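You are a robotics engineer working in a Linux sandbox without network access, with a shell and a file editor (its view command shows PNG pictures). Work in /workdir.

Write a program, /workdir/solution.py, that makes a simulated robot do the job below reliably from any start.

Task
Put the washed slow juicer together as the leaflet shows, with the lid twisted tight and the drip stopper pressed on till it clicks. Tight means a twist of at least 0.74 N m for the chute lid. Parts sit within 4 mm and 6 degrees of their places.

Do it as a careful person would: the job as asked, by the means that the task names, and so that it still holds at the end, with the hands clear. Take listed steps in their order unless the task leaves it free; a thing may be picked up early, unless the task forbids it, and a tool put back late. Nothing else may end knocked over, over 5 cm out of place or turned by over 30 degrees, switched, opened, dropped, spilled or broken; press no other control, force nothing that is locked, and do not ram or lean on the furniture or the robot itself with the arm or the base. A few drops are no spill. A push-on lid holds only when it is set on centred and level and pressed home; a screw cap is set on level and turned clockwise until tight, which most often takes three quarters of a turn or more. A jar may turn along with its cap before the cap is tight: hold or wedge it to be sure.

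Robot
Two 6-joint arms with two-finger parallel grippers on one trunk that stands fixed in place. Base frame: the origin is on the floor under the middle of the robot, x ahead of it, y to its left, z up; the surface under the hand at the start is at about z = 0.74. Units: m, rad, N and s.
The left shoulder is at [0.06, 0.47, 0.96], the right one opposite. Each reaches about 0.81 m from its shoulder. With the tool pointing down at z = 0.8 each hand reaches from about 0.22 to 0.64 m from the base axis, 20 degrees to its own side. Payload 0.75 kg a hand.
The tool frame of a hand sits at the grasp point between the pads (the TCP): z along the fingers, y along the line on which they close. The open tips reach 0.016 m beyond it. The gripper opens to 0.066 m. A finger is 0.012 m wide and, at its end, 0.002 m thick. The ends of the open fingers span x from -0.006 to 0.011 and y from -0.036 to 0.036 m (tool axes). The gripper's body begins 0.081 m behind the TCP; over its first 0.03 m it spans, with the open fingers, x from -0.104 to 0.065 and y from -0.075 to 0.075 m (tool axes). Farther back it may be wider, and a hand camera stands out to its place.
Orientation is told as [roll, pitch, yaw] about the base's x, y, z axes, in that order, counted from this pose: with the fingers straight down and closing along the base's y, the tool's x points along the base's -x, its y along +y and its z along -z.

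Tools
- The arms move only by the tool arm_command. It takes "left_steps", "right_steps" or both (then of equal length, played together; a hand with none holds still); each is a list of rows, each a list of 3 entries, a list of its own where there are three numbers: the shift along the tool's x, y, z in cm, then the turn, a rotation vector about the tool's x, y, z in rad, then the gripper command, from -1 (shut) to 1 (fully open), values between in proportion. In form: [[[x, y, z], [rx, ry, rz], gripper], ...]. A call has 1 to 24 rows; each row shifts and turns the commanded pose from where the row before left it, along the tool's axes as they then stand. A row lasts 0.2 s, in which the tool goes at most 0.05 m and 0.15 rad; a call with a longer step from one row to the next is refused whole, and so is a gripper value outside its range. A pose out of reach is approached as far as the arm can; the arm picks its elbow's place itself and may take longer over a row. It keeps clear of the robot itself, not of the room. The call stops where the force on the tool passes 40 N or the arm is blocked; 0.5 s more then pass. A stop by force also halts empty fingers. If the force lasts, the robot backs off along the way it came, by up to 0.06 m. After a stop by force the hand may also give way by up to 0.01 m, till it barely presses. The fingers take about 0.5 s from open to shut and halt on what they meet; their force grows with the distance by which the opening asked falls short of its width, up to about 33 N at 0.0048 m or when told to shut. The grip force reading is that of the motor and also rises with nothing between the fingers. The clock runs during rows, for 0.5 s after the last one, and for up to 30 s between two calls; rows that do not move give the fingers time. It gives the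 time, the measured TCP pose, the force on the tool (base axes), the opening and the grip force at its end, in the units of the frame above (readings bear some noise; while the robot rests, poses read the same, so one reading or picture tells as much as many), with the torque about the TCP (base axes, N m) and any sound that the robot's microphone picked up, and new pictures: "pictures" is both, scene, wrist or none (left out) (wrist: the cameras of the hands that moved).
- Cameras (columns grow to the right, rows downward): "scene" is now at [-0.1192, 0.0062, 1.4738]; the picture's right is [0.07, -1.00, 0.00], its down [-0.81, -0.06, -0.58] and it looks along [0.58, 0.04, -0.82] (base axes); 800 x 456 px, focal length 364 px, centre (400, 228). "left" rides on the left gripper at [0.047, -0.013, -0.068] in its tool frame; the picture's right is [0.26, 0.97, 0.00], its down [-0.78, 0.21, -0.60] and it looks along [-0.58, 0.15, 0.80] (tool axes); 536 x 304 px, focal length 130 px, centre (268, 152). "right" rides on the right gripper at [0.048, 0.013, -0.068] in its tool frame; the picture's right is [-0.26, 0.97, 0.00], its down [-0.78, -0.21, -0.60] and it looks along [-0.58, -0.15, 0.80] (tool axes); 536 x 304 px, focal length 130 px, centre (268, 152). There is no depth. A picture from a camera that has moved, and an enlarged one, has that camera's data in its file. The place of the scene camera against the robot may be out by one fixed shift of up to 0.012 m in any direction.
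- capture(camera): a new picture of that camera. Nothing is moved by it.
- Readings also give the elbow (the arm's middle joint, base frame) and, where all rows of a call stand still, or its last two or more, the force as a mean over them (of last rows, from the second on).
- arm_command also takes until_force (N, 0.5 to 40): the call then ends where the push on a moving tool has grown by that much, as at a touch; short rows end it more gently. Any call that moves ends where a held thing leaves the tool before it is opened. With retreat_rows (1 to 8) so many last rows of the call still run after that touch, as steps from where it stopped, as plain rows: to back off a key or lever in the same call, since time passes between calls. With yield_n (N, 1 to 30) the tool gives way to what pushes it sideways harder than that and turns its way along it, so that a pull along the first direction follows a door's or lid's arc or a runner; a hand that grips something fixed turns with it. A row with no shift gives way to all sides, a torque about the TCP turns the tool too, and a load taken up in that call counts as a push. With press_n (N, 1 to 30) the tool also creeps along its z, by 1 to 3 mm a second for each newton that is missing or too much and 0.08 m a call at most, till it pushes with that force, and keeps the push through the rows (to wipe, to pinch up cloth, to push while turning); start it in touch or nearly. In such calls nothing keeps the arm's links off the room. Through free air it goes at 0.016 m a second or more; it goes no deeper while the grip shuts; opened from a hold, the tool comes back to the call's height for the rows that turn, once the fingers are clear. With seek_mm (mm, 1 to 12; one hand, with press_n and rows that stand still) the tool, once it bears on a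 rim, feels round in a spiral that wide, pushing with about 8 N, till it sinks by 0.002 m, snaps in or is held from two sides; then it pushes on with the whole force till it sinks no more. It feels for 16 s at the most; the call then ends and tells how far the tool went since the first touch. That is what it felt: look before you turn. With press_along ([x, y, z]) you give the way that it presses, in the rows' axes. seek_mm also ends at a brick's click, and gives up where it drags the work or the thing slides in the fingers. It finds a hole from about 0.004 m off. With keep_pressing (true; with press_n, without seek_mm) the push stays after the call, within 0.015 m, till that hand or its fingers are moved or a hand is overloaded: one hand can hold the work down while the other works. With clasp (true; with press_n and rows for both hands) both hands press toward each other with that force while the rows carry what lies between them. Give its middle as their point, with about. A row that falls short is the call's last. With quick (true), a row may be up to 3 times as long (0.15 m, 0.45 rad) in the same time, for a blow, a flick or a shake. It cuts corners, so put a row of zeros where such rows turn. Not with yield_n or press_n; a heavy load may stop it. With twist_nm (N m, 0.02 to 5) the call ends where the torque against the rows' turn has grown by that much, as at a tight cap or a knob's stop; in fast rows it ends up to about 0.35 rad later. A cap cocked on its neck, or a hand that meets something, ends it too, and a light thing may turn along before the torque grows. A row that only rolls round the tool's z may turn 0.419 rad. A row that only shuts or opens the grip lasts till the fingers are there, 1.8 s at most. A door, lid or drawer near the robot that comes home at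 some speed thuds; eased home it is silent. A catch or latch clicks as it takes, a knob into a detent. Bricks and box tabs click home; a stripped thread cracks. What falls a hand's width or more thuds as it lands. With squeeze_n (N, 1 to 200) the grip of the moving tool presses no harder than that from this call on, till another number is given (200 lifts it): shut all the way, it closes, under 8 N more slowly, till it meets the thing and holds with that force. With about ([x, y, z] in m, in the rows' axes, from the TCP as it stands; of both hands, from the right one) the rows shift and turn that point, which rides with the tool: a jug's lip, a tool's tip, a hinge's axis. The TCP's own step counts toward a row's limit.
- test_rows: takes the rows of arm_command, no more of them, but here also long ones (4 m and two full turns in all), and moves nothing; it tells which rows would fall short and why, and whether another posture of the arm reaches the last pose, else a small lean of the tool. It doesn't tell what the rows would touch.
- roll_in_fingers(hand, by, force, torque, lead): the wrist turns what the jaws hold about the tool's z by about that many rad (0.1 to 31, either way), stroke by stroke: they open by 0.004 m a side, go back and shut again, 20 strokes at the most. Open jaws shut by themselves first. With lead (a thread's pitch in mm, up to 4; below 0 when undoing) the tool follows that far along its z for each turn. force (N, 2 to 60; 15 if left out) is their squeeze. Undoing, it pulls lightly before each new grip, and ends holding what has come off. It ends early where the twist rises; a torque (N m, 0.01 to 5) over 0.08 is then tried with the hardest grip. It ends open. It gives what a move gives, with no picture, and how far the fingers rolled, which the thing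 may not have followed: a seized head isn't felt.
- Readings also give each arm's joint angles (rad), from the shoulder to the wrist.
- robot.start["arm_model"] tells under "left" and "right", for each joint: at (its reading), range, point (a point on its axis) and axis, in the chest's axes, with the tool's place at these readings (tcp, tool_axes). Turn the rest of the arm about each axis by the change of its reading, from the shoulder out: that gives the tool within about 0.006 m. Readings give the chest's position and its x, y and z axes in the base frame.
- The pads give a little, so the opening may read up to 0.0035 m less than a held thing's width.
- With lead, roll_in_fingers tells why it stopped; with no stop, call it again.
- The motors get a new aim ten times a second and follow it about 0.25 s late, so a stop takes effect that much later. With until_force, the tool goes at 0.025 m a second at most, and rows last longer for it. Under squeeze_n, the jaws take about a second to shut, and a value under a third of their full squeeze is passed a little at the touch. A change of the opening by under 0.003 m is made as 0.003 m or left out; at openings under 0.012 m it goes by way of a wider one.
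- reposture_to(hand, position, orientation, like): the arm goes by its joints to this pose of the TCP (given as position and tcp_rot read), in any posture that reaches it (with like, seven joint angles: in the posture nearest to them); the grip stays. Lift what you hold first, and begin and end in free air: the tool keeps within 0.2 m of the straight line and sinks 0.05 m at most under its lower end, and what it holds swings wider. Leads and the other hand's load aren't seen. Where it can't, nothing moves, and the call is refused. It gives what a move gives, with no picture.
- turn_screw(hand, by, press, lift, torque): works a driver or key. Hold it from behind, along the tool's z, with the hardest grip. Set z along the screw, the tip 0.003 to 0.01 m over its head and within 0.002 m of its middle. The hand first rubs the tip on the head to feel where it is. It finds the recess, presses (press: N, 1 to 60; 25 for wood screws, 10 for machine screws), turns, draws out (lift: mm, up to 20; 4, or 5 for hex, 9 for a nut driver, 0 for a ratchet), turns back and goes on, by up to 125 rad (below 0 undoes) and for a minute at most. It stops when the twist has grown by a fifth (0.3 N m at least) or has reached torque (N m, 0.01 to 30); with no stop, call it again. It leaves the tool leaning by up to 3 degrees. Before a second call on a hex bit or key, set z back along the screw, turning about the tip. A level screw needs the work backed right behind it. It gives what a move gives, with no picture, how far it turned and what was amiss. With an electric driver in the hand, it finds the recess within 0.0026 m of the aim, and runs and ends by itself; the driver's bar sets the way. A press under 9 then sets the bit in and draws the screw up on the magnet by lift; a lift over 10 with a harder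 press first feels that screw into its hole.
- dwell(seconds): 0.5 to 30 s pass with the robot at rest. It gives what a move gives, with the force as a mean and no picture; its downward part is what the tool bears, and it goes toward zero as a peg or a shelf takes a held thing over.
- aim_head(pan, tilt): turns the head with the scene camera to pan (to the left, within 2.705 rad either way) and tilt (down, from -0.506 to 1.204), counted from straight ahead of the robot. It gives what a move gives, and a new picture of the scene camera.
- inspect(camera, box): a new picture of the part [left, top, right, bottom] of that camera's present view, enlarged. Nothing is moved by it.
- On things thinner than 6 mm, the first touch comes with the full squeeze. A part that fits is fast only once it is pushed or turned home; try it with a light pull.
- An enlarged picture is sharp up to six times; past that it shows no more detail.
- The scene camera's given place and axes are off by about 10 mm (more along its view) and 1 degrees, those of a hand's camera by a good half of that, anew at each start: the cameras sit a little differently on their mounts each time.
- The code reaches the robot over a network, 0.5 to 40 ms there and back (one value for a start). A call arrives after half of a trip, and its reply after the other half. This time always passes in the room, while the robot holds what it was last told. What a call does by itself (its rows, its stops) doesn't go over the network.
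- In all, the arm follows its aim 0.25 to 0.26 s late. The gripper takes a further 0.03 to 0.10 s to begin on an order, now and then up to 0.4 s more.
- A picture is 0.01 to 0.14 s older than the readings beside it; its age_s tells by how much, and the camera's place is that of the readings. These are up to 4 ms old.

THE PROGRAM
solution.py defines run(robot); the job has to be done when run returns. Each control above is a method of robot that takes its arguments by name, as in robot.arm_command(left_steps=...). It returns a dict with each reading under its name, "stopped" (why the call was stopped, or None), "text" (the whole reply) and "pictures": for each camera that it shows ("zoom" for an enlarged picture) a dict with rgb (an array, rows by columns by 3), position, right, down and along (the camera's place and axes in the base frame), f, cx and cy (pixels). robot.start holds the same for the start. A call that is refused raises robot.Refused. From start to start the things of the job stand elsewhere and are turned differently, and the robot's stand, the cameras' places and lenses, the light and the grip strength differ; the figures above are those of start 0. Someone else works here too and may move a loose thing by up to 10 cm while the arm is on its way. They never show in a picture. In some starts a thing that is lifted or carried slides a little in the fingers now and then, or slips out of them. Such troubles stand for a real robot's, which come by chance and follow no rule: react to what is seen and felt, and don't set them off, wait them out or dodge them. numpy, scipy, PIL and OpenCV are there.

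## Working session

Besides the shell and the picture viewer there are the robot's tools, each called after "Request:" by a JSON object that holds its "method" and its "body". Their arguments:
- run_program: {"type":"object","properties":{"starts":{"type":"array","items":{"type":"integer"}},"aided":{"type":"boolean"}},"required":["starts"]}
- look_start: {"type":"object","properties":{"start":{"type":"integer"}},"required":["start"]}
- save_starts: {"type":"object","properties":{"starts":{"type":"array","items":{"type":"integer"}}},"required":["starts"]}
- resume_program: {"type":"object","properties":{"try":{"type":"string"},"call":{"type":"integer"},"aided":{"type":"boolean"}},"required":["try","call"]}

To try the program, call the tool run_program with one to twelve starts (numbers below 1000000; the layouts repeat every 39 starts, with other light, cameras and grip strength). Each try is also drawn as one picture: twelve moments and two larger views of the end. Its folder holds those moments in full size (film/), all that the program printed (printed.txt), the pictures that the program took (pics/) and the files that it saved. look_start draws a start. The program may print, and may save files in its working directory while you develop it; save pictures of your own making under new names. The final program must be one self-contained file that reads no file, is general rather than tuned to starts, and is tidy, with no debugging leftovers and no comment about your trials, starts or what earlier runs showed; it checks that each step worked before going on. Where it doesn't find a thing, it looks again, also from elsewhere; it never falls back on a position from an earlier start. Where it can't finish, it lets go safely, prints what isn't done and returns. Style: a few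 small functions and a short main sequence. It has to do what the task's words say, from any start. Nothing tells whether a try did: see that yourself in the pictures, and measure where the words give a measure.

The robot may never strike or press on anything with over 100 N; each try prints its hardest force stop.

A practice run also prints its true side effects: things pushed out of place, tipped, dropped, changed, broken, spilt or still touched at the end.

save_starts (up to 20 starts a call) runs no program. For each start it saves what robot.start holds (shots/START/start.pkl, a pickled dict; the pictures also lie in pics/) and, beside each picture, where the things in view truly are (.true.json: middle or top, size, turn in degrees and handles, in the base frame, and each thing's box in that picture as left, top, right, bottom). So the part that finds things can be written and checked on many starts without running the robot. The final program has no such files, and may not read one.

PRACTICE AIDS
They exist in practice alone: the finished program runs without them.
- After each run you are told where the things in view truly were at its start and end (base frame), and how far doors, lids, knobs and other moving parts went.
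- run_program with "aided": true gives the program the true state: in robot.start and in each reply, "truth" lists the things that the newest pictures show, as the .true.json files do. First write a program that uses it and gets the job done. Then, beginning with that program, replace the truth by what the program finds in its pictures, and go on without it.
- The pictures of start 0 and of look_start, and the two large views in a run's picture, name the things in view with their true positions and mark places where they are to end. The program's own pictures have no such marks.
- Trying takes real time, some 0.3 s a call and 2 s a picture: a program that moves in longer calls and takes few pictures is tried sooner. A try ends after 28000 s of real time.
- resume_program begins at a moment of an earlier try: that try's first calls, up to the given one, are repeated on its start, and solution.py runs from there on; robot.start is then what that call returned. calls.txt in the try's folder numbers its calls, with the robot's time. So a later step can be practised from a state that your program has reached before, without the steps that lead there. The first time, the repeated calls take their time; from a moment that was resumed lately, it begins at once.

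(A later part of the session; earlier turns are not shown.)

```bash
cd /workdir && cat dev/fake.py && cat dev/build.py && cat src/g_find.py src/h_eyes.py
```

```text
# runs solution.py against a kinematic stand-in (no pictures) to catch plain errors
import sys,pickle,json,types,os; sys.path.insert(0,'/workdir/dev'); import util, numpy as np
from scipy.spatial.transform import Rotation as Rot
os.makedirs('/tmp/fake'+sys.argv[1],exist_ok=True); os.chdir('/tmp/fake'+sys.argv[1])
G={}; exec(compile(open('/workdir/solution.py').read(),'solution.py','exec'),G)
class Robot:
    Refused=ValueError
    def __init__(s,st):
        s.start=pickle.load(open(f'/workdir/shots/{st}/start.pkl','rb')); s.start['truth']=json.load(open(f'/workdir/shots/{st}/pics/000_scene.true.json'))['things']
        s.r={k:v for k,v in s.start.items() if k not in('pictures',)}; s.start['text']='';s.r.update(text='',stopped=None); s.w=0; s.A={}; s.cmd={}
    def arm_command(s,**k):
        for h in('left','right'):
            if h+'_steps' in k:
                A=s.A.setdefault(h,G['Arm'](s,h,1 if h=='left' else -1)); p,R=s.cmd.get(h) or util.pose(s.r,h); assert len(k[h+'_steps'])<=24
                for d,v,g in k[h+'_steps']:
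                    assert np.linalg.norm(d)<=5 and np.linalg.norm(v)<=.15,(d,v)
                    p=p+R@np.array(d)/100; R=R@util.rv2R(v); s.r['time']+=.2
                    aim=A.joints(G['pose'](p,R)); A.q=A.q.clip(aim-G['SLACK'],aim+G['SLACK'])
                s.cmd[h]=p,R; T=A.links(A.q)[2]; p,R=T[:3,3],T[:3,:3]
                s.r[h+'_position']=p; s.r[h+'_tcp_rot']=Rot.from_matrix(R@util.D).as_euler('xyz'); s.r[h+'_grip_width']=max((g+1)*.033,s.w if g==-1 else 0)
        s.r['time']+=.5
        s.r['text']='heard: snap'
        s.r['stopped']=None
        if 'twist_nm' in k:
            s.tw=getattr(s,'tw',0)+1; s.r['stopped']='twist' if s.tw>2 else None
        if s.r['stopped']: s.cmd={}
        return dict(s.r)
    def aim_head(s,**k): return dict(s.r,pictures=s.start['pictures'])
    def inspect(s,camera,box): return dict(s.r,pictures={'zoom':s.start['pictures'][camera]})
for st in sys.argv[1:]:
    rb=Robot(st)
    G['fit']=G['_fit']=lambda sights,free,search=True:(G['collections'].defaultdict(lambda:1.,{G['Frame']():1.}),np.eye(6*len(free))*1e-6)
    G['View'].find_edges=lambda s,w=0:None; G['overlay']=lambda v,b:v.rgb
    G['Scene'].orient=lambda s,p:None; G['shows']=lambda s,p:True; G['has_gone']=lambda v,p:False
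    def fa(scene):
        for n in G['SHAPES']: scene.parts[n]=G['Frame'](G['true_pose'](n),shape=G['SHAPES'][n],name=n)
    G['Scene'].find_all=fa; G['View'].since=lambda s,e,b:s; G['recover']=lambda sc,v,n:sc.parts.__setitem__(n,sc.lost.pop(n))
    g=G.setdefault('_grasp',G['grasp'])
    def grasp(arm,part): rb.w=arm.hold.grip.width/1e3; g(arm,part)
    G['grasp']=grasp
    G['run'](rb); print(st,'time',round(rb.r['time']),'calls',G['TR'].n,[l.strip() for l in open('log.txt') if 'TROUBLE' in l])
import sys,glob
# build.py [main-file [resume-state [parts,...]]]
a=sys.argv[1:]
s='\n\n'.join(open(f).read().rstrip('\n')+'\n' for f in sorted(glob.glob('/workdir/src/*.py')))
if a:
    s+='\n\n'+open('/workdir/dev/hooks.py').read()+'\nRESUME=%r\nTODO=%r\n'%(a[1] if len(a)>1 and a[1]!='-' else None,a[2].split(',') if len(a)>2 else None)+open('/workdir/dev/%s.py'%a[0]).read()
open('/workdir/solution.py','w').write(s); compile(s,'s','exec')
# ---------------------------------------------------------------- finding parts

WORKTOP = np.array([(0.18, -0.68), (0.79, 0.68)])
KEYED = ("base", "drum")  # the other parts are round
# How far a part may be from where it is thought to be: in mm along its axes, and in degrees about them.
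STANDING, FALLEN, ASKEW = ((3, 3, 0), (0, 0, 3)), ((5, 5, 5), (9, 9, 3)), ((9, 9, 9), (12, 12, 9))
HELD, SLID = ((0.7,) * 3, (1.5,) * 3), ((5,) * 3, (10,) * 3)
SEATED, CAUGHT = ((2, 2, 3), (2, 2, 2)), ((2, 2, 3), (8, 8, 2))


def shows(shares, part):
    """Whether enough of a part's edges were found. Those of clear parts are faint."""
    return shares[part] > (0.42 if part.name in ("beaker", "drum") else 0.55)


def stands(part):
    return abs(part.p[2] - TABLE) < MM and lean_of(part.T) < DEG


def bounds(part):
    return apply(part.T, hull_of(part.name).corners)


def loosely(part, mm, degrees):
    """A covariance for a part's pose."""
    heading = degrees[2] if part.name in KEYED else 0
    return spread(np.array(mm), np.array([*degrees[:2], heading]))


def grid(low, high, step):
    x, y = (np.linspace(a, b, 2 * math.ceil((b - a) / step) + 1)[1::2] for a, b in zip(low, high))
    return np.array(box(x, y, [0]))


def fallen(name):
    """The poses in which a part can lie on the table, other than upright."""
    profile = np.concatenate([piece.rz for piece in SHAPES[name] if isinstance(piece, Lathe) and not piece.at.any()])
    hull = ConvexHull(np.r_[profile, profile * [-1, 1]])
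    for ends, (r, z, height) in zip(hull.points[hull.simplices], hull.equations):
        if r > -1e-6 and z > -0.99 and np.linalg.norm(ends[0] - ends[1]) > 0.3 * np.ptp(profile[:, 1]):
            rest = pose(-height * UP) @ spin(Y, math.acos(-z))
            yield from spin(Z, np.arange(0, 360, 15 if z < 0.99 else 360) * DEG) @ rest


def tints(view, name, points):
    """How the colours seen at these points differ from a part's own, as logarithms."""
    uv = view.project(points)
    u, v = uv[view.inside(uv)].astype(int).T
    return np.log((view.rgb[v, u] + 5.0) / np.add(COLOURS[name], 5))


def likeness(view, part, within):
    """How well edges and colour bear out that a part is where it is thought to be: 0 to 1."""
    points, tangents = view.outline(part)
    if len(points) < 12:
        return 0
    found = np.sum(view.misses(view.project(points), view.normals(points, tangents))[1] < within)
    whole = len(view.outline(part, alone=True)[0])
    tint = np.median(tints(view, part.name, np.r_[points, apply(part.T, part.shape[0].surface(4 * MM))]), 0)
    return found / (0.6 * len(points) + 0.4 * whole) / (1 + (tint.std() / 0.17) ** 4 + (tint.mean() / 0.7) ** 4)


def has_gone(view, part, least=0.45):
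    """Whether the view shows the place of a part, but not the part."""
    distances = view.meets(part)[0]
    return len(distances) > 15 and np.mean(distances < 2) < least


def candidates(view, shape, poses, offsets):
    """Slide a shape from each pose by each offset. Returns the poses where most of its edges are met, best first."""
    found = []
    for T in poses:
        points, tangents = view.outline(Frame(T, shape=shape), step=9, alone=True)
        if len(points) > 8:
            every = 1 + len(points) // 90
            points, tangents = points[::every], tangents[::every]
            misses = view.misses(view.project(points + offsets[:, None]), view.normals(points, tangents))
            score = agreement(*misses[1:], 4).mean(1)
            found.append((score.max(), shifted(T, offsets[score.argmax()])))
    return [T for _, T in sorted(found, key=lambda entry: -entry[0])]


def perches(view, part, seat):
    """The poses, level or aslant, in which a part best matches a view as caught above its seat."""
    middle, top = pose(hull_of(part.name).middle[2] * UP), PLACES[part.name].halts[-1][0]
    tilts = [twist(np.r_[0, 0, 0, axis]) for lean in (0.01, 0.25, 0.5, 0.75, 1) for axis in ring(lean, 0, 1)]
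    poses = [shifted(seat @ middle @ tilt @ inv(middle), top / 2 * MM * UP) for tilt in tilts[11:]]
    offsets = np.array(box((-2, 0, 2), (-2, 0, 2), np.arange(-top / 2, top / 2, 1.5))) * MM
    skin = part.shape[0].surface(4 * MM)
    return [T for T in candidates(view, part.shape, poses, offsets)
            if np.sum(tints(view, part.name, apply(T, skin)).std(1) < 0.25) > 0.2 * len(skin)][:3]


def clashes(part, others):
    middle = apply(part.T, [hull_of(part.name).middle])
    return any(hull_of(other.name).distance(apply(inv(other.T), middle))[0] < 0 for other in others)


def guesses(view, name, area, down=False, others=(), count=12):
    """Poses of a part that match a view in an area of the table, standing or fallen down, clear of the others."""
    distance = np.linalg.norm(view.camera.p - np.r_[area.mean(0), TABLE])
    tile, keyed, rests = 0.13 * distance, name in KEYED, list(fallen(name)) if down else [np.eye(4)]
    poses = [shifted(rest, middle + TABLE * UP) for middle, rest in itertools.product(grid(*area, tile), rests)]
    offsets = grid([-tile / 2] * 2, [tile / 2] * 2, 4 * distance / view.f)
    for T in candidates(view, SHAPES[name][:1] if keyed else SHAPES[name], poses, offsets)[:count]:
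        part = Frame(T, shape=SHAPES[name], name=name)
        if clashes(part, others):
            continue
        if keyed:
            turned = [Frame(P, shape=part.shape, name=name) for P in T @ spin(Z, np.arange(0, 360, 10) * DEG)]
            part = max(turned, key=lambda guess: likeness(view, guess, 5))
        fit([(view, [part])], {part: loosely(part, *(FALLEN if down else STANDING))}, search=False)
        yield part


def search(view, name, area, down=False, others=()):
    """The best of the guesses, and how well it matches."""
    best = (0, None)
    for part in guesses(view, name, area, down, others):
        best = max(best, (likeness(view, part, 2), part), key=lambda entry: entry[0])
        if best[0] > 0.88:
            break
    return best


def explains(view, part):
    """How well a part accounts for a view: its edges are there, and its outline takes in many of the view's."""
    sides = ConvexHull(view.project(bounds(part))).equations
    return likeness(view, part, 2) * np.mean((view.found[:, :2] @ sides[:, :2].T + sides[:, 2]).max(1) < 3)


def trace(news, name):
    """The few poses, standing or fallen, in which a part best accounts for what has changed in a view."""
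    finds, best = list(guesses(news, name, WORKTOP, count=6)), []
    if not any(likeness(news, part, 2) > 0.9 for part in finds):
        finds += guesses(news, name, WORKTOP, down=True, count=40)
    for part in sorted(finds, key=lambda part: -explains(news, part)):
        rival = all(part.T[:3, 2] @ other.T[:3, 2] < 0.8 and np.linalg.norm(part.p - other.p) < 0.13 for other in best)
        if rival and likeness(news, part, 2) > 0.3:
            best.append(part)
    return best[:4]
# ---------------------------------------------------------------- the scene

def release(part):
    part.attach(None)
    part.shape = SHAPES[part.name]


class Scene:
    """The robot, its cameras, and what is known about the parts."""

    def __init__(self, robot):
        self.robot = robot
        self.arms = [Arm(robot, "left", 1), Arm(robot, "right", -1)]
        self.trunk = Frame(shape=TRUNK)
        self.head = Frame()
        self.lenses = dict(robot.start["pictures"])
        self.parts = {}
        self.lost = {}  # parts that have gone from where they were last seen
        self.last_seen = {}  # for each part, the last overview in which its place was known

    def bodies(self):
        return [self.trunk, *self.parts.values(), *(body for arm in self.arms for body in arm.bodies)]

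    def rooms(self, part):
        """What is in each arm's way when it handles this part."""
        others = [self.trunk, *(other for other in self.parts.values() if other is not part)]
        return [Room(arm, others, max(part.p[0], self.parts["base"].p[0] + 0.03) + 0.11) for arm in self.arms]

    def seat(self, name):
        under = self.parts[PLACES[name].on].T
        return pose(apply(under, np.array(PLACES[name].seat) * MM)) @ spin(Z, yaw_of(under))

    def view(self, arm, points=None, most=6):
        """A picture of the head camera, or of an arm's, enlarged to take in these points."""
        name, camera = (arm.name, arm.camera) if arm else ("scene", self.head)
        lens = self.lenses[name]
        size = np.array(lens["rgb"].shape[1::-1])
        low, high, columns = np.zeros(2), size, (0, None)
        if points is not None:
            x = apply(inv(camera.T), points)
            uv = (lens["f"] * x[:, :2] / np.maximum(x[:, 2:], 0.01) + size / 2).clip(0, size)
            half = size / 2 * np.clip((np.ptp(uv, axis=0) / size).max() * 1.1 + 0.04, 1 / most, 1)
            middle = ((uv.min(0) + uv.max(0)) / 2).clip(half, size - half)
            low, high = middle - half, middle + half
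            if not arm:
                left, right = (np.sort(uv[:, 0])[[0, -1]] - low[0]) * size[0] / (2 * half[0])
                columns = max(int(left) - 90, 0), int(right) + 90
        reply = self.robot.inspect(camera=name, box=[*low.tolist(), *high.tolist()])
        blockers = [body for body in self.bodies() if not arm or body not in arm.bodies[:3]]
        return View(reply["pictures"]["zoom"], camera, blockers, columns)

    def overview(self):
        """The whole table, in two enlarged pictures of the head camera side by side."""
        height, width = self.lenses["scene"]["rgb"].shape[:2]
        halves = [self.robot.inspect(camera="scene", box=[u, height / 4, u + width / 2, 3 * height / 4])["pictures"]["zoom"]
                  for u in (0, width / 2)]
        return View(dict(halves[0], rgb=np.hstack([half["rgb"] for half in halves])), self.head, self.bodies())

    def near(self, view, point, radius):
        return [part for part in self.parts.values()
                if np.linalg.norm((part.p - point)[:2]) < radius and view.inside(view.project(bounds(part))).any()]

    def look(self, arm, part=None, doubts=(), seat=None):
        """Fit the hand's pose, and a part's, to new pictures; the part is allowed each doubt in turn until it is seen,
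        and the hand more each time. Returns the share of each body's edges that was found, or nothing."""
        points = [apply(arm.hand.T, np.array(box((0,), (-1, 1), (0, 1))) * [0, arm.width / 2, 0.016])]
        if part:
            points += [apply(T, hull_of(part.name).corners) for T in (part.T, seat) if T is not None]
        wrist, head = self.view(arm, np.concatenate(points) if part else None, 3), self.view(None, np.concatenate(points))
        sights = [(wrist, self.near(wrist, arm.hand.p, 0.2 if part else 0.45)),
                  (head, self.near(head, arm.hand.p, 0.15) * bool(part) + arm.fingers)]
        for free in [{part: loosely(part, *doubt)} for doubt in doubts] or [{}]:
            before = {frame: frame.local for frame in free}
            shares, left = fit(sights, {arm.hand: arm.hand_doubt(), **free})
            seen = any(shows(shares, body) for body in ([part] if part else list(shares)))
            if seen and not (part and has_gone(wrist, part, 0.25)):
                arm.learn(left[:6, :6])
                return shares
            for frame, local in before.items():
                frame.local = local
            arm.pose_bodies()
            arm.doubt[:6, :6] += np.diag(2 * WANDER) ** 2
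        return None

    def see(self, part, doubt):
        """Fit a part, with the drum if that sits on it, to a close picture of the head camera. Says whether it is seen."""
        free = {part: loosely(part, *doubt)}
        if (drum := self.parts.get("drum")) and drum.parent is part:
            free[drum] = loosely(drum, (0.7, 0.7, 0.4), (0.7, 0.7, 2))
        before = {frame: frame.local for frame in free}
        view = self.view(None, np.concatenate([bounds(body) for body in free]))
        seen = shows(fit([(view, list(free))], free)[0], part)
        for frame in () if seen else free:
            frame.local = before[frame]
        return seen

    def orient(self, part):
        """Give a keyed part the heading at which most of its edges are met in a close picture."""
        turned = [Frame(T, shape=part.shape, name=part.name) for T in part.T @ spin(Z, np.arange(0, 360, 4) * DEG)]
        view = self.view(None, np.concatenate([bounds(guess) for guess in turned]))
        scores = [np.sum(agreement(*view.meets(guess, step=9, alone=True), 6) - 0.3) for guess in turned]
        part.local = turned[np.argmax(scores)].local

    def lose(self, part):
        release(part)
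        self.lost[part.name] = self.parts.pop(part.name)

    def choose(self, finds):
        """Of several guesses at a part, the one that a close picture bears out best. It may also lean on something."""
        view = self.view(None, np.concatenate([bounds(found) for found in finds]))
        tries = [(found, STANDING) for found in finds if stands(found)] + [(copy.copy(found), ASKEW) for found in finds]
        for found, doubt in tries:
            fit([(view, [found])], {found: loosely(found, *doubt)})
        return max(tries, key=lambda entry: explains(view, entry[0]) * (1 if entry[1] is STANDING else 0.85))[0]

    def confirm(self, found, closely=True):
        """Take note of where a part was found, if a close picture bears it out."""
        if closely and found.name in KEYED and stands(found):
            self.orient(found)
        if closely and not self.see(found, STANDING if stands(found) else FALLEN):
            return False
        self.parts[found.name] = self.lost.pop(found.name, found)
        self.parts[found.name].local = found.local
        return True

    def find(self, view, name, area=WORKTOP, down=False):
        """Search a view for a part that stands on the table, or has fallen down there."""
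        others = [part for part in self.parts.values() if not part.parent]
        view.blockers = [body for body in view.blockers if body.name not in SHAPES] + others
        score, found = search(view, name, area, down, others)
        return score > (0.6 if down else 0.45) and self.confirm(found, closely=view.camera is self.head)

    def find_all(self):
        """The first search. The surest finds are taken first, so that no part is mistaken for another."""
        view = self.overview()
        finds = {name: search(view, name, WORKTOP) for name in SHAPES}
        for name, (score, part) in sorted(finds.items(), key=lambda entry: -entry[1][0]):
            if score < 0.7 or clashes(part, self.parts.values()):
                score, part = search(view, name, WORKTOP, others=self.parts.values())
            if score > 0.45:
                self.parts[name], self.last_seen[name] = part, view
                view.blockers.append(part)

    def calibrate_head(self):
        """The parts stand upright on the table: that tells how the head camera truly sits."""
        views = {part: self.view(None, bounds(part)) for part in self.parts.values()}
        for part, view in views.items():
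            fit([(view, [part])], {part: loosely(part, (3, 3, 0), (0, 0, 3))})
        free = {part: loosely(part, (40, 40, 0), (0, 0, 3)) for part in views}
        for _ in range(3):
            shares = fit([(view, [part]) for part, view in views.items()], {self.head: spread(8, 1), **free}, search=False)[0]
        for name, part in list(self.parts.items()):
            if name in KEYED:
                self.orient(part)
            if not (self.see(part, STANDING) if name in KEYED else shows(shares, part)):
                del self.parts[name]

    def view_fingers(self, arm):
        return self.view(arm, apply(arm.hand.T, fingertips(OPEN)), 2)

    def calibrate_mount(self, arm, views):
        """The fingers tell how the camera truly sits on the hand."""
        given, fits = arm.camera.local, []
        for along in np.arange(-32, 33, 8) * MM:
            arm.camera.local = given @ pose(along * UP)
            shares = fit([(view, arm.fingers) for view in views], {arm.camera: spread(6, 0.5)})[0]
            fits.append((sum(shares.values()) - 5 * abs(along), arm.camera.local))
        arm.camera.local = max(fits, key=lambda entry: entry[0])[1]

    def travel(self, arm, target):
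        others = [body for body in self.bodies() if body not in (*arm.bodies, arm.held)]
        room = Room(arm, others, max(0.56, target[0, 3], arm.hand.p[0], (arm.held or arm.hand).p[0]) + 0.12)
        arm.follow(plan_way(room, arm.joints(target)))

    def parking(self, arm):
        return pose((0.27, 0.56 * arm.side, 1.1)) @ spin(Z, 0.4 * arm.side) @ DOWN

    def park(self, arm):
        if arm.miss(self.parking(arm)) > 0.05:
            self.travel(arm, self.parking(arm))
```

```bash
cd /workdir && sed -i "s/G\['has_gone'\]=lambda v,p:False/G['has_gone']=lambda v,p,l=0:False/" dev/fake.py && export OMP_NUM_THREADS=1 OPENBLAS_NUM_THREADS=1 && (timeout 550 python3 dev/fake.py 3 2>&1 | tail -8); cat src/i_work.py src/j_force.py src/k_main.py
```

```text
The juicer is put together.
3 time 366 calls 485 []
# ---------------------------------------------------------------- moving one part

GENTLE = 6  # N, the squeeze for rubber
FEELERS = np.array([(0, 0, 0), (-1.5, 0, 0), (1.5, 0, 0), (0, 1.5, 0), (0, -1.5, 0)]) * MM


def misfit(part, seat):
    """How far a part is from a seat: sideways and upward in mm, and turned in degrees."""
    off = inv(seat) @ part.T
    turned = np.linalg.norm(untwist(off)[3:]) if part.name == "drum" else lean_of(off)
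    return np.array([np.linalg.norm(off[:2, 3]) / MM, off[2, 3] / MM, turned / DEG])


def is_seated(scene, part):
    return (np.abs(misfit(part, scene.seat(part.name))) < [4.5, 4, 5]).all()


def look_in_hand(scene, arm, doubt=HELD, seat=None):
    shares = scene.look(arm, arm.held, (doubt, SLID), seat)
    if not shares:
        raise Trouble(f"the {arm.held.name} is not seen in the fingers")
    return shares


def sight(scene, arm, part):
    """Look at a part that the hand is near. Returns how far the two were off from what was thought."""
    before = inv(part.T) @ arm.hand.T
    if not scene.look(arm, part, [((5, 5, 0.3), (0, 0, 2))] if stands(part) else [SEATED, CAUGHT, ASKEW]):
        scene.lose(part)
        raise Trouble(f"the {part.name} is not where it was")
    return arm.miss(part.T @ before)


def reach_for(scene, plan, part, goal, standoff=STANDOFF):
    """Bring the fingers to a tool pose at a part, looking on the way. Returns that pose as it was last seen."""
    arm, arm.hold, goal = plan.arm, plan.hold, inv(part.T) @ goal
    scene.travel(arm, backed_off(part.T @ goal, plan.hold, standoff))
    surprise = sight(scene, arm, part)
    if sight(scene, arm, part) > 4 * MM:
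        raise Trouble(f"the {part.name} does not keep still")
    for by in (0.03, 0.015):
        if surprise > 2.5 * MM:
            arm.glide(backed_off(part.T @ goal, plan.hold, by))
            surprise = sight(scene, arm, part)
    goal = part.T @ goal
    arm.glide(backed_off(goal, plan.hold, 0.8 * arm.miss(goal)), goal)
    arm.trim(goal, (1 if plan.hold.grip.soft else 1.5) * MM, touching=True)
    return goal


def grasp(arm, part):
    grip = arm.hold.grip
    arm.set_opening(0, squeeze_n=GENTLE if grip.soft else 200)
    if not max(grip.width - 9, 0.8) * MM < arm.width < (grip.width + 6) * MM:
        raise Trouble(f"the fingers missed the {part.name}")


def pick_up(scene, part, plan):
    arm = plan.arm
    arm.opening = wide(plan.hold.grip)
    reach_for(scene, plan, part, plan.take)
    grasp(arm, part)
    part.attach(arm.hand)
    arm.held = part
    if part.name == "seal":
        part.shape = [Squashed(piece, part.local[Y, :3]) for piece in part.shape]
    arm.glide(halted(arm.hand.T, 40))
    look_in_hand(scene, arm, ((2,) * 3, (4,) * 3))


def aim(plan, seat, *halt):
    """The tool pose that holds the part, as it now sits in the fingers, at a halt over a seat."""
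    part = plan.arm.held
    heading = 0 if part.name == "drum" else yaw_of(inv(seat) @ plan.put @ part.local)
    return halted(seat @ spin(Z, heading) @ inv(part.local), *halt)


def line_up(scene, plan, seat, height, back, within):
    """Look and correct at a halt, until the held part is over its seat."""
    arm, base = plan.arm, scene.parts["base"]
    for _ in range(5):
        juicer = [share for body, share in look_in_hand(scene, arm, seat=seat).items() if base in body.chain()]
        if max(juicer, default=1) < 0.3 and np.linalg.norm((seat[:3, 3] - base.p)[:2]) < 0.12:
            raise Trouble("the juicer is not where it was")
        target = aim(plan, seat, height, back)
        off = apply(target, arm.held.local[:3, 3]) - arm.held.p
        if np.linalg.norm(off * [1, 1, 0.3]) < within * MM:
            return
        if arm.miss(target) > 4 * MM:
            arm.glide(target)
        arm.trim(target, 0.7 * within * MM, touching=True)


def lower(scene, plan, seat, place):
    """Bring the held part down onto its seat, or as near as the fingers get. If it catches, try a little to the side."""
    arm = plan.arm
    halts = [(max(height, plan.drop), back, within) for height, back, within in place.halts]
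    scene.travel(arm, aim(plan, seat, *halts[0]))
    line_up(scene, plan, seat, *halts[0])
    for halt in halts[1:]:
        arm.glide(aim(plan, seat, *halt), pace=0.3)
        line_up(scene, plan, seat, *halt)
    if halts[-1][0] == plan.drop:
        return
    for tries, aside in enumerate(FEELERS):
        guess = shifted(seat, aside)
        if tries:
            arm.glide(aim(plan, guess, *halts[-1]), pace=0.3)
            line_up(scene, plan, guess, *halts[-1])
        for height in np.linspace(halts[-1][0], plan.drop, 3)[1:]:
            arm.glide(aim(plan, guess, height), pace=0.2, touching=True)
            arm.trim(aim(plan, guess, height), 1.3 * MM, touching=True)
        scene.look(arm, arm.held, [((1,) * 3, (2,) * 3), SLID])
        if (misfit(arm.held, seat) < [4.5, plan.drop + 4, 7]).all():
            return
    arm.glide(aim(plan, seat, *halts[0]), pace=0.3)
    raise Trouble(f"the {arm.held.name} does not go down onto its seat")


def let_go(arm, by=0.055):
    """Open the fingers and draw them back."""
    if arm.held:
        release(arm.held)
    arm.set_opening(min(OPEN, max(loose(arm.hold.grip), arm.width + 4 * MM)))
    hold, arm.held, arm.hold = arm.hold, None, None
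    arm.glide(backed_off(arm.hand.T, hold, by))


def find_on_seat(scene, part, seat, arm=None):
    """Look for a part on its seat or caught above it: with the head camera, and with an arm's if one is there."""
    def is_at(T, doubt):
        part.local = T
        return scene.look(arm, part, [doubt]) if arm else scene.see(part, doubt)

    last = part.local
    if is_at(seat, SEATED):
        return True
    view = scene.view(arm, np.r_[bounds(part), bounds(part) + 0.05 * UP], 3 if arm else 6)
    if any(is_at(T, CAUGHT) for T in perches(view, part, seat)):
        return True
    part.local = last
    return False


def set_down(scene, plan, seat, place):
    """Put the held part on a seat, and see where it has come to rest."""
    part = plan.arm.held
    lower(scene, plan, seat, place)
    if not plan.drop:
        plan.arm.relax()
    let_go(plan.arm)
    if not find_on_seat(scene, part, seat, plan.arm):
        scene.lose(part)


def free_spots(scene, part):
    """A few places on the table, handy for both arms, with room for a part."""
    taken = cKDTree(np.concatenate([apply(other.T, hull_of(other.name).surface(0.01))[:, :2]
                                    for other in scene.parts.values() if other is not part]))
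    spots = grid((0.26, -0.5), (0.56, 0.5), 0.03)
    spare = taken.query(spots[:, :2])[0] - hull_of(part.name).size
    costs = np.linalg.norm(np.abs(spots) - (0.36, 0.15, 0), axis=1) - 4 * np.minimum(spare, 0.05)
    costs[spare < 0.012] = np.inf
    for _ in range(5):
        if np.isfinite(costs.min()):
            spot = spots[costs.argmin()]
            costs[np.linalg.norm(spots - spot, axis=1) < 0.12] = np.inf
            yield pose(spot + TABLE * UP) @ spin(Z, yaw_of(scene.parts["base"].T))


def laid(name, spot, arm):
    """The pose of a part that lies on its side at a spot, its top towards an arm."""
    towards = unit((arm.shoulder - spot[:3, 3]) * [1, 1, 0])
    rest = min(fallen(name), key=lambda T: lean_of(T) - 0.1 * towards @ T[:3, 2])
    return shifted(rest, spot[:3, 3] - rest[:3, :3] @ hull_of(name).middle * [1, 1, 0])


def plan_part(scene, part):
    """A move to the part's seat; failing that, to a spot from where it can be taken better."""
    plan_for = functools.partial(plan_move, scene.rooms(part), part.name)
    seat, place = scene.seat(part.name), PLACES[part.name]
    if plan := plan_for(part.T, seat, place):
        return plan, seat, place
    spots = list(free_spots(scene, part))
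    for spot in spots:
        if (plan := plan_for(part.T, spot, ON_TABLE)) and plan_for(spot, seat, place):
            return plan, spot, ON_TABLE
    for spot, arm in itertools.product(spots if lean_of(part.T) > 20 * DEG else (), scene.arms):
        lying = laid(part.name, spot, arm)
        if (plan := plan_for(part.T, lying, ON_TABLE)) and plan_for(lying, spot, ON_TABLE):
            return plan, lying, ON_TABLE
    raise Trouble(f"no grasp takes the {part.name} to its place")


def move(scene, part):
    plan, seat, place = plan_part(scene, part)
    pick_up(scene, part, plan)
    set_down(scene, plan, seat, place)


def put_aside(scene, arm):
    """Stand the held part on a free spot of the table."""
    part = arm.held
    scene.look(arm, part, [HELD, SLID])
    hold, room = arm.hold._replace(pose=inv(part.local)), scene.rooms(part)[scene.arms.index(arm)]
    arm.glide(arm.links(raised(arm, arm.q, 0.06))[2])
    for spot in free_spots(scene, part):
        puts = spot @ ROUND[:1 if part.name == "drum" else None] @ hold.pose
        put = cheapest(puts, np.maximum(arm.strain(puts), arm.strain(backed_off(puts, hold))),
                       lambda T: putting(room, hold, T, ON_TABLE))[1]
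        if put is not None:
            scene.travel(arm, halted(put, 30))
            scene.look(arm, part, [HELD, SLID])
            arm.glide(halted(put, -1), pace=0.2, touching=True)
            arm.relax()
            return let_go(arm)
    raise Trouble(f"there is no room to put the {part.name} down")
# ---------------------------------------------------------------- pressing and twisting

TIGHT = 0.82  # N m; the call that turns the lid runs on a little beyond it
STROKE = np.arange(24, -25, -6) * DEG


def press_stopper(scene):
    """Push straight down on the stopper, harder and harder, until it clicks. The drum gives a little under it."""
    stopper = scene.parts["stopper"]
    plan = plan_touch(scene.rooms(stopper), FINGERTIPS, apply(stopper.T, 16 * MM * UP))
    arm = plan.arm
    arm.opening = 0
    over = reach_for(scene, plan, stopper, halted(plan.take[0], 6), 0.04)
    arm.glide(halted(over, -6), pace=0.2, touching=True)
    arm.heard = ""
    for newtons in (12, 17, 22, 28, 34):
        arm.bear_down(arm.joints(halted(over, -10)), newtons)
        if clicked := "snap" in arm.heard or "click" in arm.heard:
            break
    arm.bear_down(arm.joints(halted(over, -6)), 0)
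    arm.glide(over, backed_off(over, arm.hold, 0.045), pace=0.3)
    arm.hold = None
    if not scene.look(arm, stopper, [SEATED]):
        scene.lose(stopper)
    if not clicked:
        raise Trouble("the stopper has not clicked")


def hangs(scene, part):
    """Whether a part is the seal, caught on the tip of the shaft."""
    aside, height, _ = misfit(part, scene.seat(part.name))
    return part.name == "seal" and aside < 12 and 4 < height < 45


def tamp_seal(scene):
    """The fingers do not reach a seal that hangs on the shaft. The auger nudges it down, and goes back to the table."""
    auger = locate(scene, "auger")
    plan, seat, place = plan_part(scene, auger)
    pick_up(scene, auger, plan)
    if place is ON_TABLE:
        return set_down(scene, plan, seat, place)
    scene.lose(scene.parts["seal"])
    lower(scene, plan._replace(drop=max(plan.drop, 11)), seat, place)
    plan.arm.glide(aim(plan, seat, *place.halts[0]), pace=0.3)
    put_aside(scene, plan.arm)


def turn_lid(arm, lid, stroke):
    """One clockwise stroke. The fingertips bear on the lid, as the pads alone would slip. Says whether it is tight."""
    q = arm.joints(stroke[0])
    arm.opening = 56 * MM
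    arm.bear_down(q, 7)
    grasp(arm, lid)
    arm.bear_down(q, 22)
    try:
        arm.glide(*stroke[1:], pace=0.45, touching=True, push=22, twist_nm=TIGHT)
    except Stopped:
        if "twist" not in arm.reply["stopped"] and "torque" not in arm.reply["stopped"]:
            raise
    tight = bool(arm.reply["stopped"])
    arm.relax()
    arm.set_opening(OPEN)
    return tight


def twist_lid(scene):
    """Turn the lid, stroke by stroke, until two strokes in a row meet its full resistance."""
    lid = scene.parts["lid"]
    plan = plan_touch(scene.rooms(lid), CHUTE_FOOT, lid.p, STROKE)
    arm, stroke, tight = plan.arm, shifted(plan.take, -lid.p), 0
    arm.opening = OPEN
    reach_for(scene, plan, lid, halted(plan.take[0], 4), 0.08)
    for _ in range(14):
        tight = tight + 1 if turn_lid(arm, lid, shifted(stroke, lid.p)) else 0
        if tight == 2:
            return let_go(arm, 0.08)
        over = halted(shifted(stroke, lid.p), 4)
        arm.glide(*over[np.abs(arm.joints(over) - arm.q).sum(1).argmin()::-1], pace=0.8)
        if not scene.look(arm, lid, [SEATED]) or not is_seated(scene, lid):
            raise Trouble("the lid does not sit level")
        arm.trim(halted(shifted(stroke[0], lid.p), 4), 1.2 * MM)
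    raise Trouble("the lid does not get tight")
# ---------------------------------------------------------------- the job

LOOKOUTS = [(0.27, 0.3), (0.27, 0.08), (0.5, 0.2), (0.27, 0.5)]  # from where a hand sees what the head does not
FASTEN = {"stopper": press_stopper, "lid": twist_lid}


def survey(scene):
    """Find the parts, and learn how the cameras and the arms truly sit."""
    for arm in scene.arms:
        arm.follow([arm.joints(scene.parking(arm))])
    scene.lenses["scene"] = scene.robot.aim_head(pan=0, tilt=0.9)["pictures"]["scene"]
    scene.head.local = camera_pose(scene.lenses["scene"])
    scene.find_all()
    scene.calibrate_head()
    for arm in scene.arms:
        parked = scene.view_fingers(arm)
        scene.travel(arm, pose((0.36, 0.3 * arm.side, 0.96)) @ spin(Z, -0.5 * arm.side) @ spin(Y, -0.35) @ DOWN)
        scene.calibrate_mount(arm, [parked, scene.view_fingers(arm)])
        scene.look(arm)
        scene.park(arm)


def recover(scene, view, name):
    """Find a part that is missing: on its seat, or where the table has changed, or anywhere."""
    if (part := scene.lost.get(name)) and name in scene.last_seen:
        near = name in PLACES and PLACES[name].on in scene.parts and misfit(part, scene.seat(name))[0] < 80
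        there = near and find_on_seat(scene, part, scene.seat(name))
        news = view.since(scene.last_seen[name], scene.bodies())
        if not (there and is_seated(scene, part)) and (finds := trace(news, name)):
            found = scene.choose(finds)
            if not (there and explains(news, part) > 0.7 * explains(news, found)) and scene.confirm(found):
                return True
        if there:
            return scene.confirm(part, closely=False)
    return scene.find(view, name)


def take_stock(scene, name):
    """Look the table over, find what has moved or fallen, and make sure of this part and of the base."""
    view = scene.overview()
    for part in [part for part in scene.parts.values() if not part.parent and part.p[2] < TABLE + 0.01]:
        if has_gone(view, part):
            scene.lose(part)
    for missing in [other for other in SHAPES if other not in scene.parts]:
        recover(scene, view, missing)
    scene.last_seen.update(dict.fromkeys(scene.parts, view))
    scene.see(locate(scene, "base"), STANDING)
    return locate(scene, name)


def locate(scene, name):
    if name not in scene.parts:
        look_around(scene, name)
    return scene.parts[name]


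def look_around(scene, name):
    """Search for a part with the hand cameras."""
    for (x, y), arm in itertools.product(LOOKOUTS, scene.arms):
        scene.travel(arm, pose((x, y * arm.side, 0.98)) @ spin(Y, -1.8 * (x - 0.27)) @ DOWN)
        scene.look(arm)
        area = (np.array([x + 0.03, y * arm.side]) + [[-0.15], [0.15]]).clip(*WORKTOP)
        view = scene.view(arm, np.array(box(*area.T, [TABLE])), 2)
        found = scene.find(view, name, area) or scene.find(view, name, area, down=True)
        scene.park(arm)
        if found:
            return
    if not scene.find(scene.overview(), name, down=True):
        raise Trouble(f"the {name} is not to be found")


def clear_hands(scene):
    """Put down what is held, let go, and take both arms out of the way."""
    for arm in scene.arms:
        if arm.held:
            arm.set_opening(0)
            put_aside(scene, arm) if arm.width > 0.8 * MM else scene.lose(arm.held)
        if arm.hold:
            let_go(arm)
        scene.park(arm)


def fit_part(scene, name):
    """Do one step of the leaflet. Each round begins with a look, so the last one checks the result."""
    troubles, fastened = collections.Counter(), name not in FASTEN
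    for _ in range(10):
        try:
            clear_hands(scene)
            part = take_stock(scene, name)
            if hangs(scene, part):
                tamp_seal(scene)
            elif not is_seated(scene, part):
                move(scene, part)
            elif not fastened:
                FASTEN[name](scene)
                fastened = True
            else:
                return part.attach(scene.parts[PLACES[name].on])
        except (Trouble, scene.robot.Refused) as trouble:
            troubles[str(trouble)] += 1
            if troubles[str(trouble)] == 3:
                break
    raise Trouble("; ".join(troubles) or f"the {name} does not stay in its place")


def run(robot):
    scene, steps = Scene(robot), list(PLACES)
    try:
        survey(scene)
        while steps:
            fit_part(scene, steps[0])
            steps.pop(0)
        print("The juicer is put together.")
    except (Trouble, robot.Refused) as trouble:
        print(f"Stopped: {trouble}. Not done: {', '.join(steps)}.")
        with contextlib.suppress(Trouble, robot.Refused):
            clear_hands(scene)
```

```bash
cd /workdir && cat dev/hooks.py dev/main_log.py; cat dev/set22.py | head -60
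```

```text
# ---------------------------------------------------------------- development only
import os, pickle, sys, time, traceback
np.set_printoptions(precision=1, suppress=True, linewidth=200)
NAMES={'juicer motor base':'base','juice beaker':'beaker','pulp pot':'pot','froth sieve':'sieve','juicer drum':'drum','shaft seal':'seal','wiper cage':'cage','strainer basket':'basket','juicer auger':'auger','fruit hopper':'hopper','fruit pusher':'pusher','drip stopper':'stopper','chute lid':'lid'}
OFF=dict(drum=(-.002,.0112,0),base=(0,.024,0))
class Traced:
    def __init__(s,robot):
        s.robot=robot; s.start=robot.start; s.Refused=robot.Refused; s.n=0; s.truth={}; s.t=0; s.cost=collections.Counter(); s.cnt=collections.Counter(); s.note(robot.start); s.f=open('log.txt','w'); s.raw=open('raw.txt','w')
    def note(s,r):
        s.t=r.get('time',s.t)
        for t in r.get('truth',[]):
            if t['name'] in NAMES: s.truth[NAMES[t['name']]]=t
    def __getattr__(s,k):
        def call(**a):
            t0=time.time(); r=getattr(s.robot,k)(**a); s.cost[k+a.get('camera','')]+=time.time()-t0; s.cnt[k+a.get('camera','')]+=1; s.n+=1; s.note(r); s.last=r
            print(s.n,k,{x:(y if 'steps' not in x else len(y)) for x,y in a.items()},'\n',r['text'],file=s.raw,flush=True)
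            extra=[l for l in r['text'].split('\n') if l and not l.startswith(('time','left','right','chest','head pan','stops so far'))]
            if k!='inspect' and extra: log('   !',k,' | '.join(extra)[:300])
            return r
        return call
def log(*a): print('%d %.0fs'%(TR.n,TR.t),*a,file=TR.f,flush=True)
def tr(name):
    t=TR.truth.get(name); return t and '%.0f %.0f z%.0f..%.0f t%s y%.0f'%(*np.array(t['centre'][:2])*1e3,*(np.array(t['foot_top_z'])-.74)*1e3,t['tilt'],t['yaw'])
def est(p):
    return '%s %.1f %.1f z%.1f t%.1f y%.0f'%(p.name,*apply(p.T,np.r_[0,0,hull_of(p.name).middle[2]]-OFF.get(p.name,(0,0,0)))[:2]*1e3,(p.p[2]-.74)*1e3,lean_of(p.T)/DEG,yaw_of(p.T)/DEG)
def overlay(view,bodies):
    im=view.rgb.copy()
    for b in bodies:
        p,t=view.outline(b,bodies,7)
        if not len(p): continue
        uv=view.project(p); d=view.misses(uv,view.normals(p,t))[1]
        for (u,v),e in zip(uv,d): cv2.circle(im,(int(u*16),int(v*16)),14,(0,255,0) if e<1.3 else (255,0,255),-1,cv2.LINE_AA,4)
    return im
_fit=fit
def fit(sights,free,search=True):
    before={f:f.local for f in free}; t0=time.process_time(); shares,doubt=_fit(sights,free,search)
    if len(sights)<=3 and not QUIET and sights[0][0].size[0]<1000 and search:
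        log('  fit',' '.join('%s:%.2f'%(b.name[:4] or 'f',v) for b,v in shares.items()),'|',' '.join('%s %s'%(f.name or 'hand',untwist(inv(before[f])@f.local)/([MM]*3+[DEG]*3)) for f in free),'%.1fs'%(time.process_time()-t0))
        if len(sights)==2: log('     per view',[['%s %d %.2f'%(f.name,len(d),np.mean(d<1.3)) for d in [v.meets(f)[0]] if len(d)] for v,b in sights for f in free if f.name])
        ims=[overlay(v,b) for v,b in sights]; H=max(i.shape[0] for i in ims)
        im=np.hstack([cv2.resize(i,(i.shape[1]*H//i.shape[0],H)) for i in ims]); cv2.imwrite('fit%03d.jpg'%TR.n,im[...,::-1],[1,85])
        for f in free:
            if f.name and TR.truth: log('     ',est(f),'| true',tr(f.name))
    return shares,doubt
QUIET=False
def _wrap(name):
    f=getattr(Arm,name)
    def g(self,*a,**k):
        n=TR.n; target=a[-1] if name=='glide' else a[0]
        try: return f(self,*a,**k)
        finally:
          d=target[:3,3]-self.hand.p
          if TR.n>n: log('  '+name,self.name[0],'x%d'%(TR.n-n),'miss',d*1e3,'%.1fdeg'%(np.linalg.norm(untwist(inv(self.hand.T)@target)[3:])/DEG),'F',np.array(self.reply[self.name+'_contact_force']),'Mz',self.reply[self.name+'_moment'][2],'w%.1f'%(self.width*1e3))
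    setattr(Arm,name,g)
_wrap('glide'); _wrap('trim')
_plan=plan_move
def plan_move(rooms,name,*a):
    t0=time.process_time(); p=_plan(rooms,name,*a)
    log('PLAN',name,p and '%s lean %.0f flip %d pinch %d cost %.1f drop %.0f'%(p.arm.name,180-lean_of(p.hold.pose)/DEG,p.hold.pose[2,0]>0,p.hold.grip.radius>0,p.cost,p.drop),'%.1fs'%(time.process_time()-t0)); return p
def save_state(scene,tag):
    S=dict(n=TR.n,head=scene.head.local,lens={k:dict(v,rgb=np.broadcast_to(np.uint8(0),v['rgb'].shape[:2]+(0,))) for k,v in scene.lenses.items()},truth=TR.truth,parts={k:p.T for k,p in scene.parts.items()},parents={k:p.parent.name for k,p in scene.parts.items() if p.parent},
      arms=[{k:getattr(a,k) for k in('error','doubt','lead','opening','q')}|dict(cam=a.camera.local) for a in scene.arms])
def load_state(robot,path):
    S=pickle.load(open(path,'rb')); robot.start=dict(robot.start,pictures=S['lens']); scene=Scene(robot); scene.head.local=S['head']; TR.truth={**S['truth'],**TR.truth}
    scene.parts={k:Frame(T,shape=SHAPES[k],name=k) for k,T in S['parts'].items()}
    for k,v in S.get('parents',{}).items(): scene.parts[k].attach(scene.parts[v])
    for a,d in zip(scene.arms,S['arms']):
        a.camera.local=d.pop('cam'); vars(a).update(d); a.pose_bodies()
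    TR.n=S['n']; return scene
def true_pose(n):
    t=TR.truth[n]; return pose(np.r_[t['centre'][:2],.74])@spin(Z,t['yaw']*DEG)@pose(OFF.get(n,(0,0,0)))
def find_state(robot,tag=None):
    import glob
    q=np.r_[[Arm(types_ns(robot),n,k).q for n,k in(('left',1),('right',-1))]]
    best=min((np.abs(np.array([a['q'] for a in pickle.load(open(f,'rb'))['arms']])-q).max()-1e-9*int(f.split('/')[3][:3]),f) for f in glob.glob('/workdir/runs/*/state_%s.pkl'%(tag or '*')))
    log('state',best); return best[1]
def types_ns(robot):
    import types,pickle
    st=dict(robot.start); st['pictures']=pickle.load(open('/workdir/shots/0/start.pkl','rb'))['pictures']; return types.SimpleNamespace(start=st)

def _trace(owner,name,show=lambda a,r:''):
    f=globals()[name] if owner is None else getattr(owner,name)
    def g(*a,**k):
        t0=time.process_time()
        try: r=f(*a,**k)
        except Exception as e:
            if not getattr(e,'logged',0): e.logged=1; log('TROUBLE in',name,type(e).__name__,e)
            raise
        log('-',name,show(a,r),'%.1fs'%(time.process_time()-t0)); return r
    globals().__setitem__(name,g) if owner is None else setattr(owner,name,g)
_trace(None,'trace',lambda a,r:'%s %s | true %s'%(a[1],['%.2f '%likeness(a[0],p,2)+est(p) for p in r],tr(a[1])))
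_trace(Scene,'choose',lambda a,r:est(r))
_trace(Scene,'confirm',lambda a,r:'%s %s'%(r,est(a[1])))
_trace(Scene,'find',lambda a,r:'%s %s %s | true %s'%(a[2],r,r and est(a[0].parts[a[2]]),tr(a[2])))
_mount=Scene.calibrate_mount
def _m(self,arm,views):
    global QUIET
    QUIET=True; g=arm.camera.local; _mount(self,arm,views); cv2.imwrite('mount_%s.jpg'%arm.name,np.hstack([overlay(v,arm.fingers) for v in views])[...,::-1]); QUIET=False; log('mount',arm.name,untwist(inv(g)@arm.camera.local)/([MM]*3+[DEG]*3))
Scene.calibrate_mount=_m
_trace(Scene,'lose',lambda a,r:a[1].name)
_trace(None,'plan_touch',lambda a,r:'%s lean %.0f cost %.1f'%(r.arm.name,180-lean_of(r.hold.pose)/DEG,r.cost))
_trace(None,'line_up',lambda a,r:'%s %s misfit %s'%(a[1].arm.held.name,a[3:],misfit(a[1].arm.held,a[2])))
_trace(None,'grasp',lambda a,r:'w%.1f g%s'%(a[0].width*1e3,a[0].reply[a[0].name+'_grip_force']))
_trace(None,'take_stock',lambda a,r:'%s misfit %s | true %s | base %s true %s'%(a[1],misfit(a[0].parts[a[1]],a[0].seat(a[1])),tr(a[1]),est(a[0].parts['base']),tr('base')))
_trace(None,'turn_lid',lambda a,r:str(r))
for _n in 'pick_up set_down put_aside press_stopper tamp_seal twist_lid look_around clear_hands plan_part'.split(): _trace(None,_n)
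def _travel(self,arm,target,f=Scene.travel):
    f(self,arm,target); log('  travel',arm.name[0],'miss %.0f'%(arm.miss(target)*1e3))
Scene.travel=_travel
def _bear(self,q,n,f=Arm.bear_down):
    f(self,q,n); log('  bear',n,'F',np.array(self.reply[self.name+'_contact_force']),'M',self.reply[self.name+'_moment'],'dz %.1f'%(1e3*(self.hand.p[2]-self.links(q)[2][2,3])))
Arm.bear_down=_bear
_run,_fit_part,_survey,_cal,_Scene=run,fit_part,survey,Scene.calibrate_head,Scene
def fit_part(scene,name):
    if TODO and name not in TODO or name in SKIP: return
    save_state(scene,name); _fit_part(scene,name); log('DONE',name,misfit(scene.parts[name],scene.seat(name)),'| true',tr(name))
def cal(scene):
    global QUIET
    log('found',list(scene.parts)); h=scene.head.local; _cal(scene); QUIET=False; log('head',untwist(inv(h)@scene.head.local)/([MM]*3+[DEG]*3))
    for p in scene.parts.values(): log(est(p),'| true',tr(p.name))
Scene.calibrate_head=cal
SKIP=[]
def run(robot):
    global TR,QUIET,Scene,survey
    TR=robot=Traced(robot); QUIET=not RESUME
    try:
        if RESUME:
            path=find_state(robot,RESUME); scene=load_state(robot,path); Scene=lambda r:scene; survey=lambda s:None
            SKIP.extend(list(PLACES)[:list(PLACES).index(RESUME)])
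        _run(robot)
        if robot.start.get('truth'): robot.inspect(camera='scene',box=[250,80,560,257]); log('END',' | '.join(n+' '+str(tr(n)) for n in SHAPES))
        log('cpu %.0f'%time.process_time())
    except Exception:
        log(traceback.format_exc()); print(traceback.format_exc()[-600:])
from dropset import *
def cases22(starts):
    for st in starts:
        run='022_start%d'%st; C=calls(run); L=open(f'/workdir/runs/{run}/log.txt').read().split('\n'); step=None; seen=set()
        for i,l in enumerate(L):
            if 'STATE' in l: step=l.split()[3]; n0=int(l.split()[0])
            if ' - trace ' in l and l.split()[4]==step and step not in seen and 'None' not in l:
                seen.add(step); n=int(l.split()[0]); S=pickle.load(open(f'/workdir/runs/{run}/state_{step}.pkl','rb')); head=Frame(S['head'])
                parts={k:Frame(T,shape=SHAPES[k],name=k) for k,T in S['parts'].items() if k!=step}
                for k,v in S['parents'].items(): parts[k].attach(parts[v])
                bodies=[Frame(shape=TRUNK),*parts.values()]
                view,k=wide_view(C,n,head,bodies); before,_=wide_view(C,k-2,head)
                conf=next((x for x in L[i:i+12] if 'confirm' in x),None)
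                if not conf or 'file' not in C[int(conf.split()[0])]: continue
                close=View(picture(C[int(conf.split()[0])]),head,bodies)
                t=l.split('| true ')[1].split(); b=parts['base']; off=apply(b.T,-np.array(OFF['base'])); off=off[:2]-S['truth']['base']['centre'][:2]
                yield types.SimpleNamespace(st=st,name=step,view=view,before=before,bodies=bodies,close=close,true=np.array(t[:2],float)/1e3+off,tilt=t[3],line=l)
```

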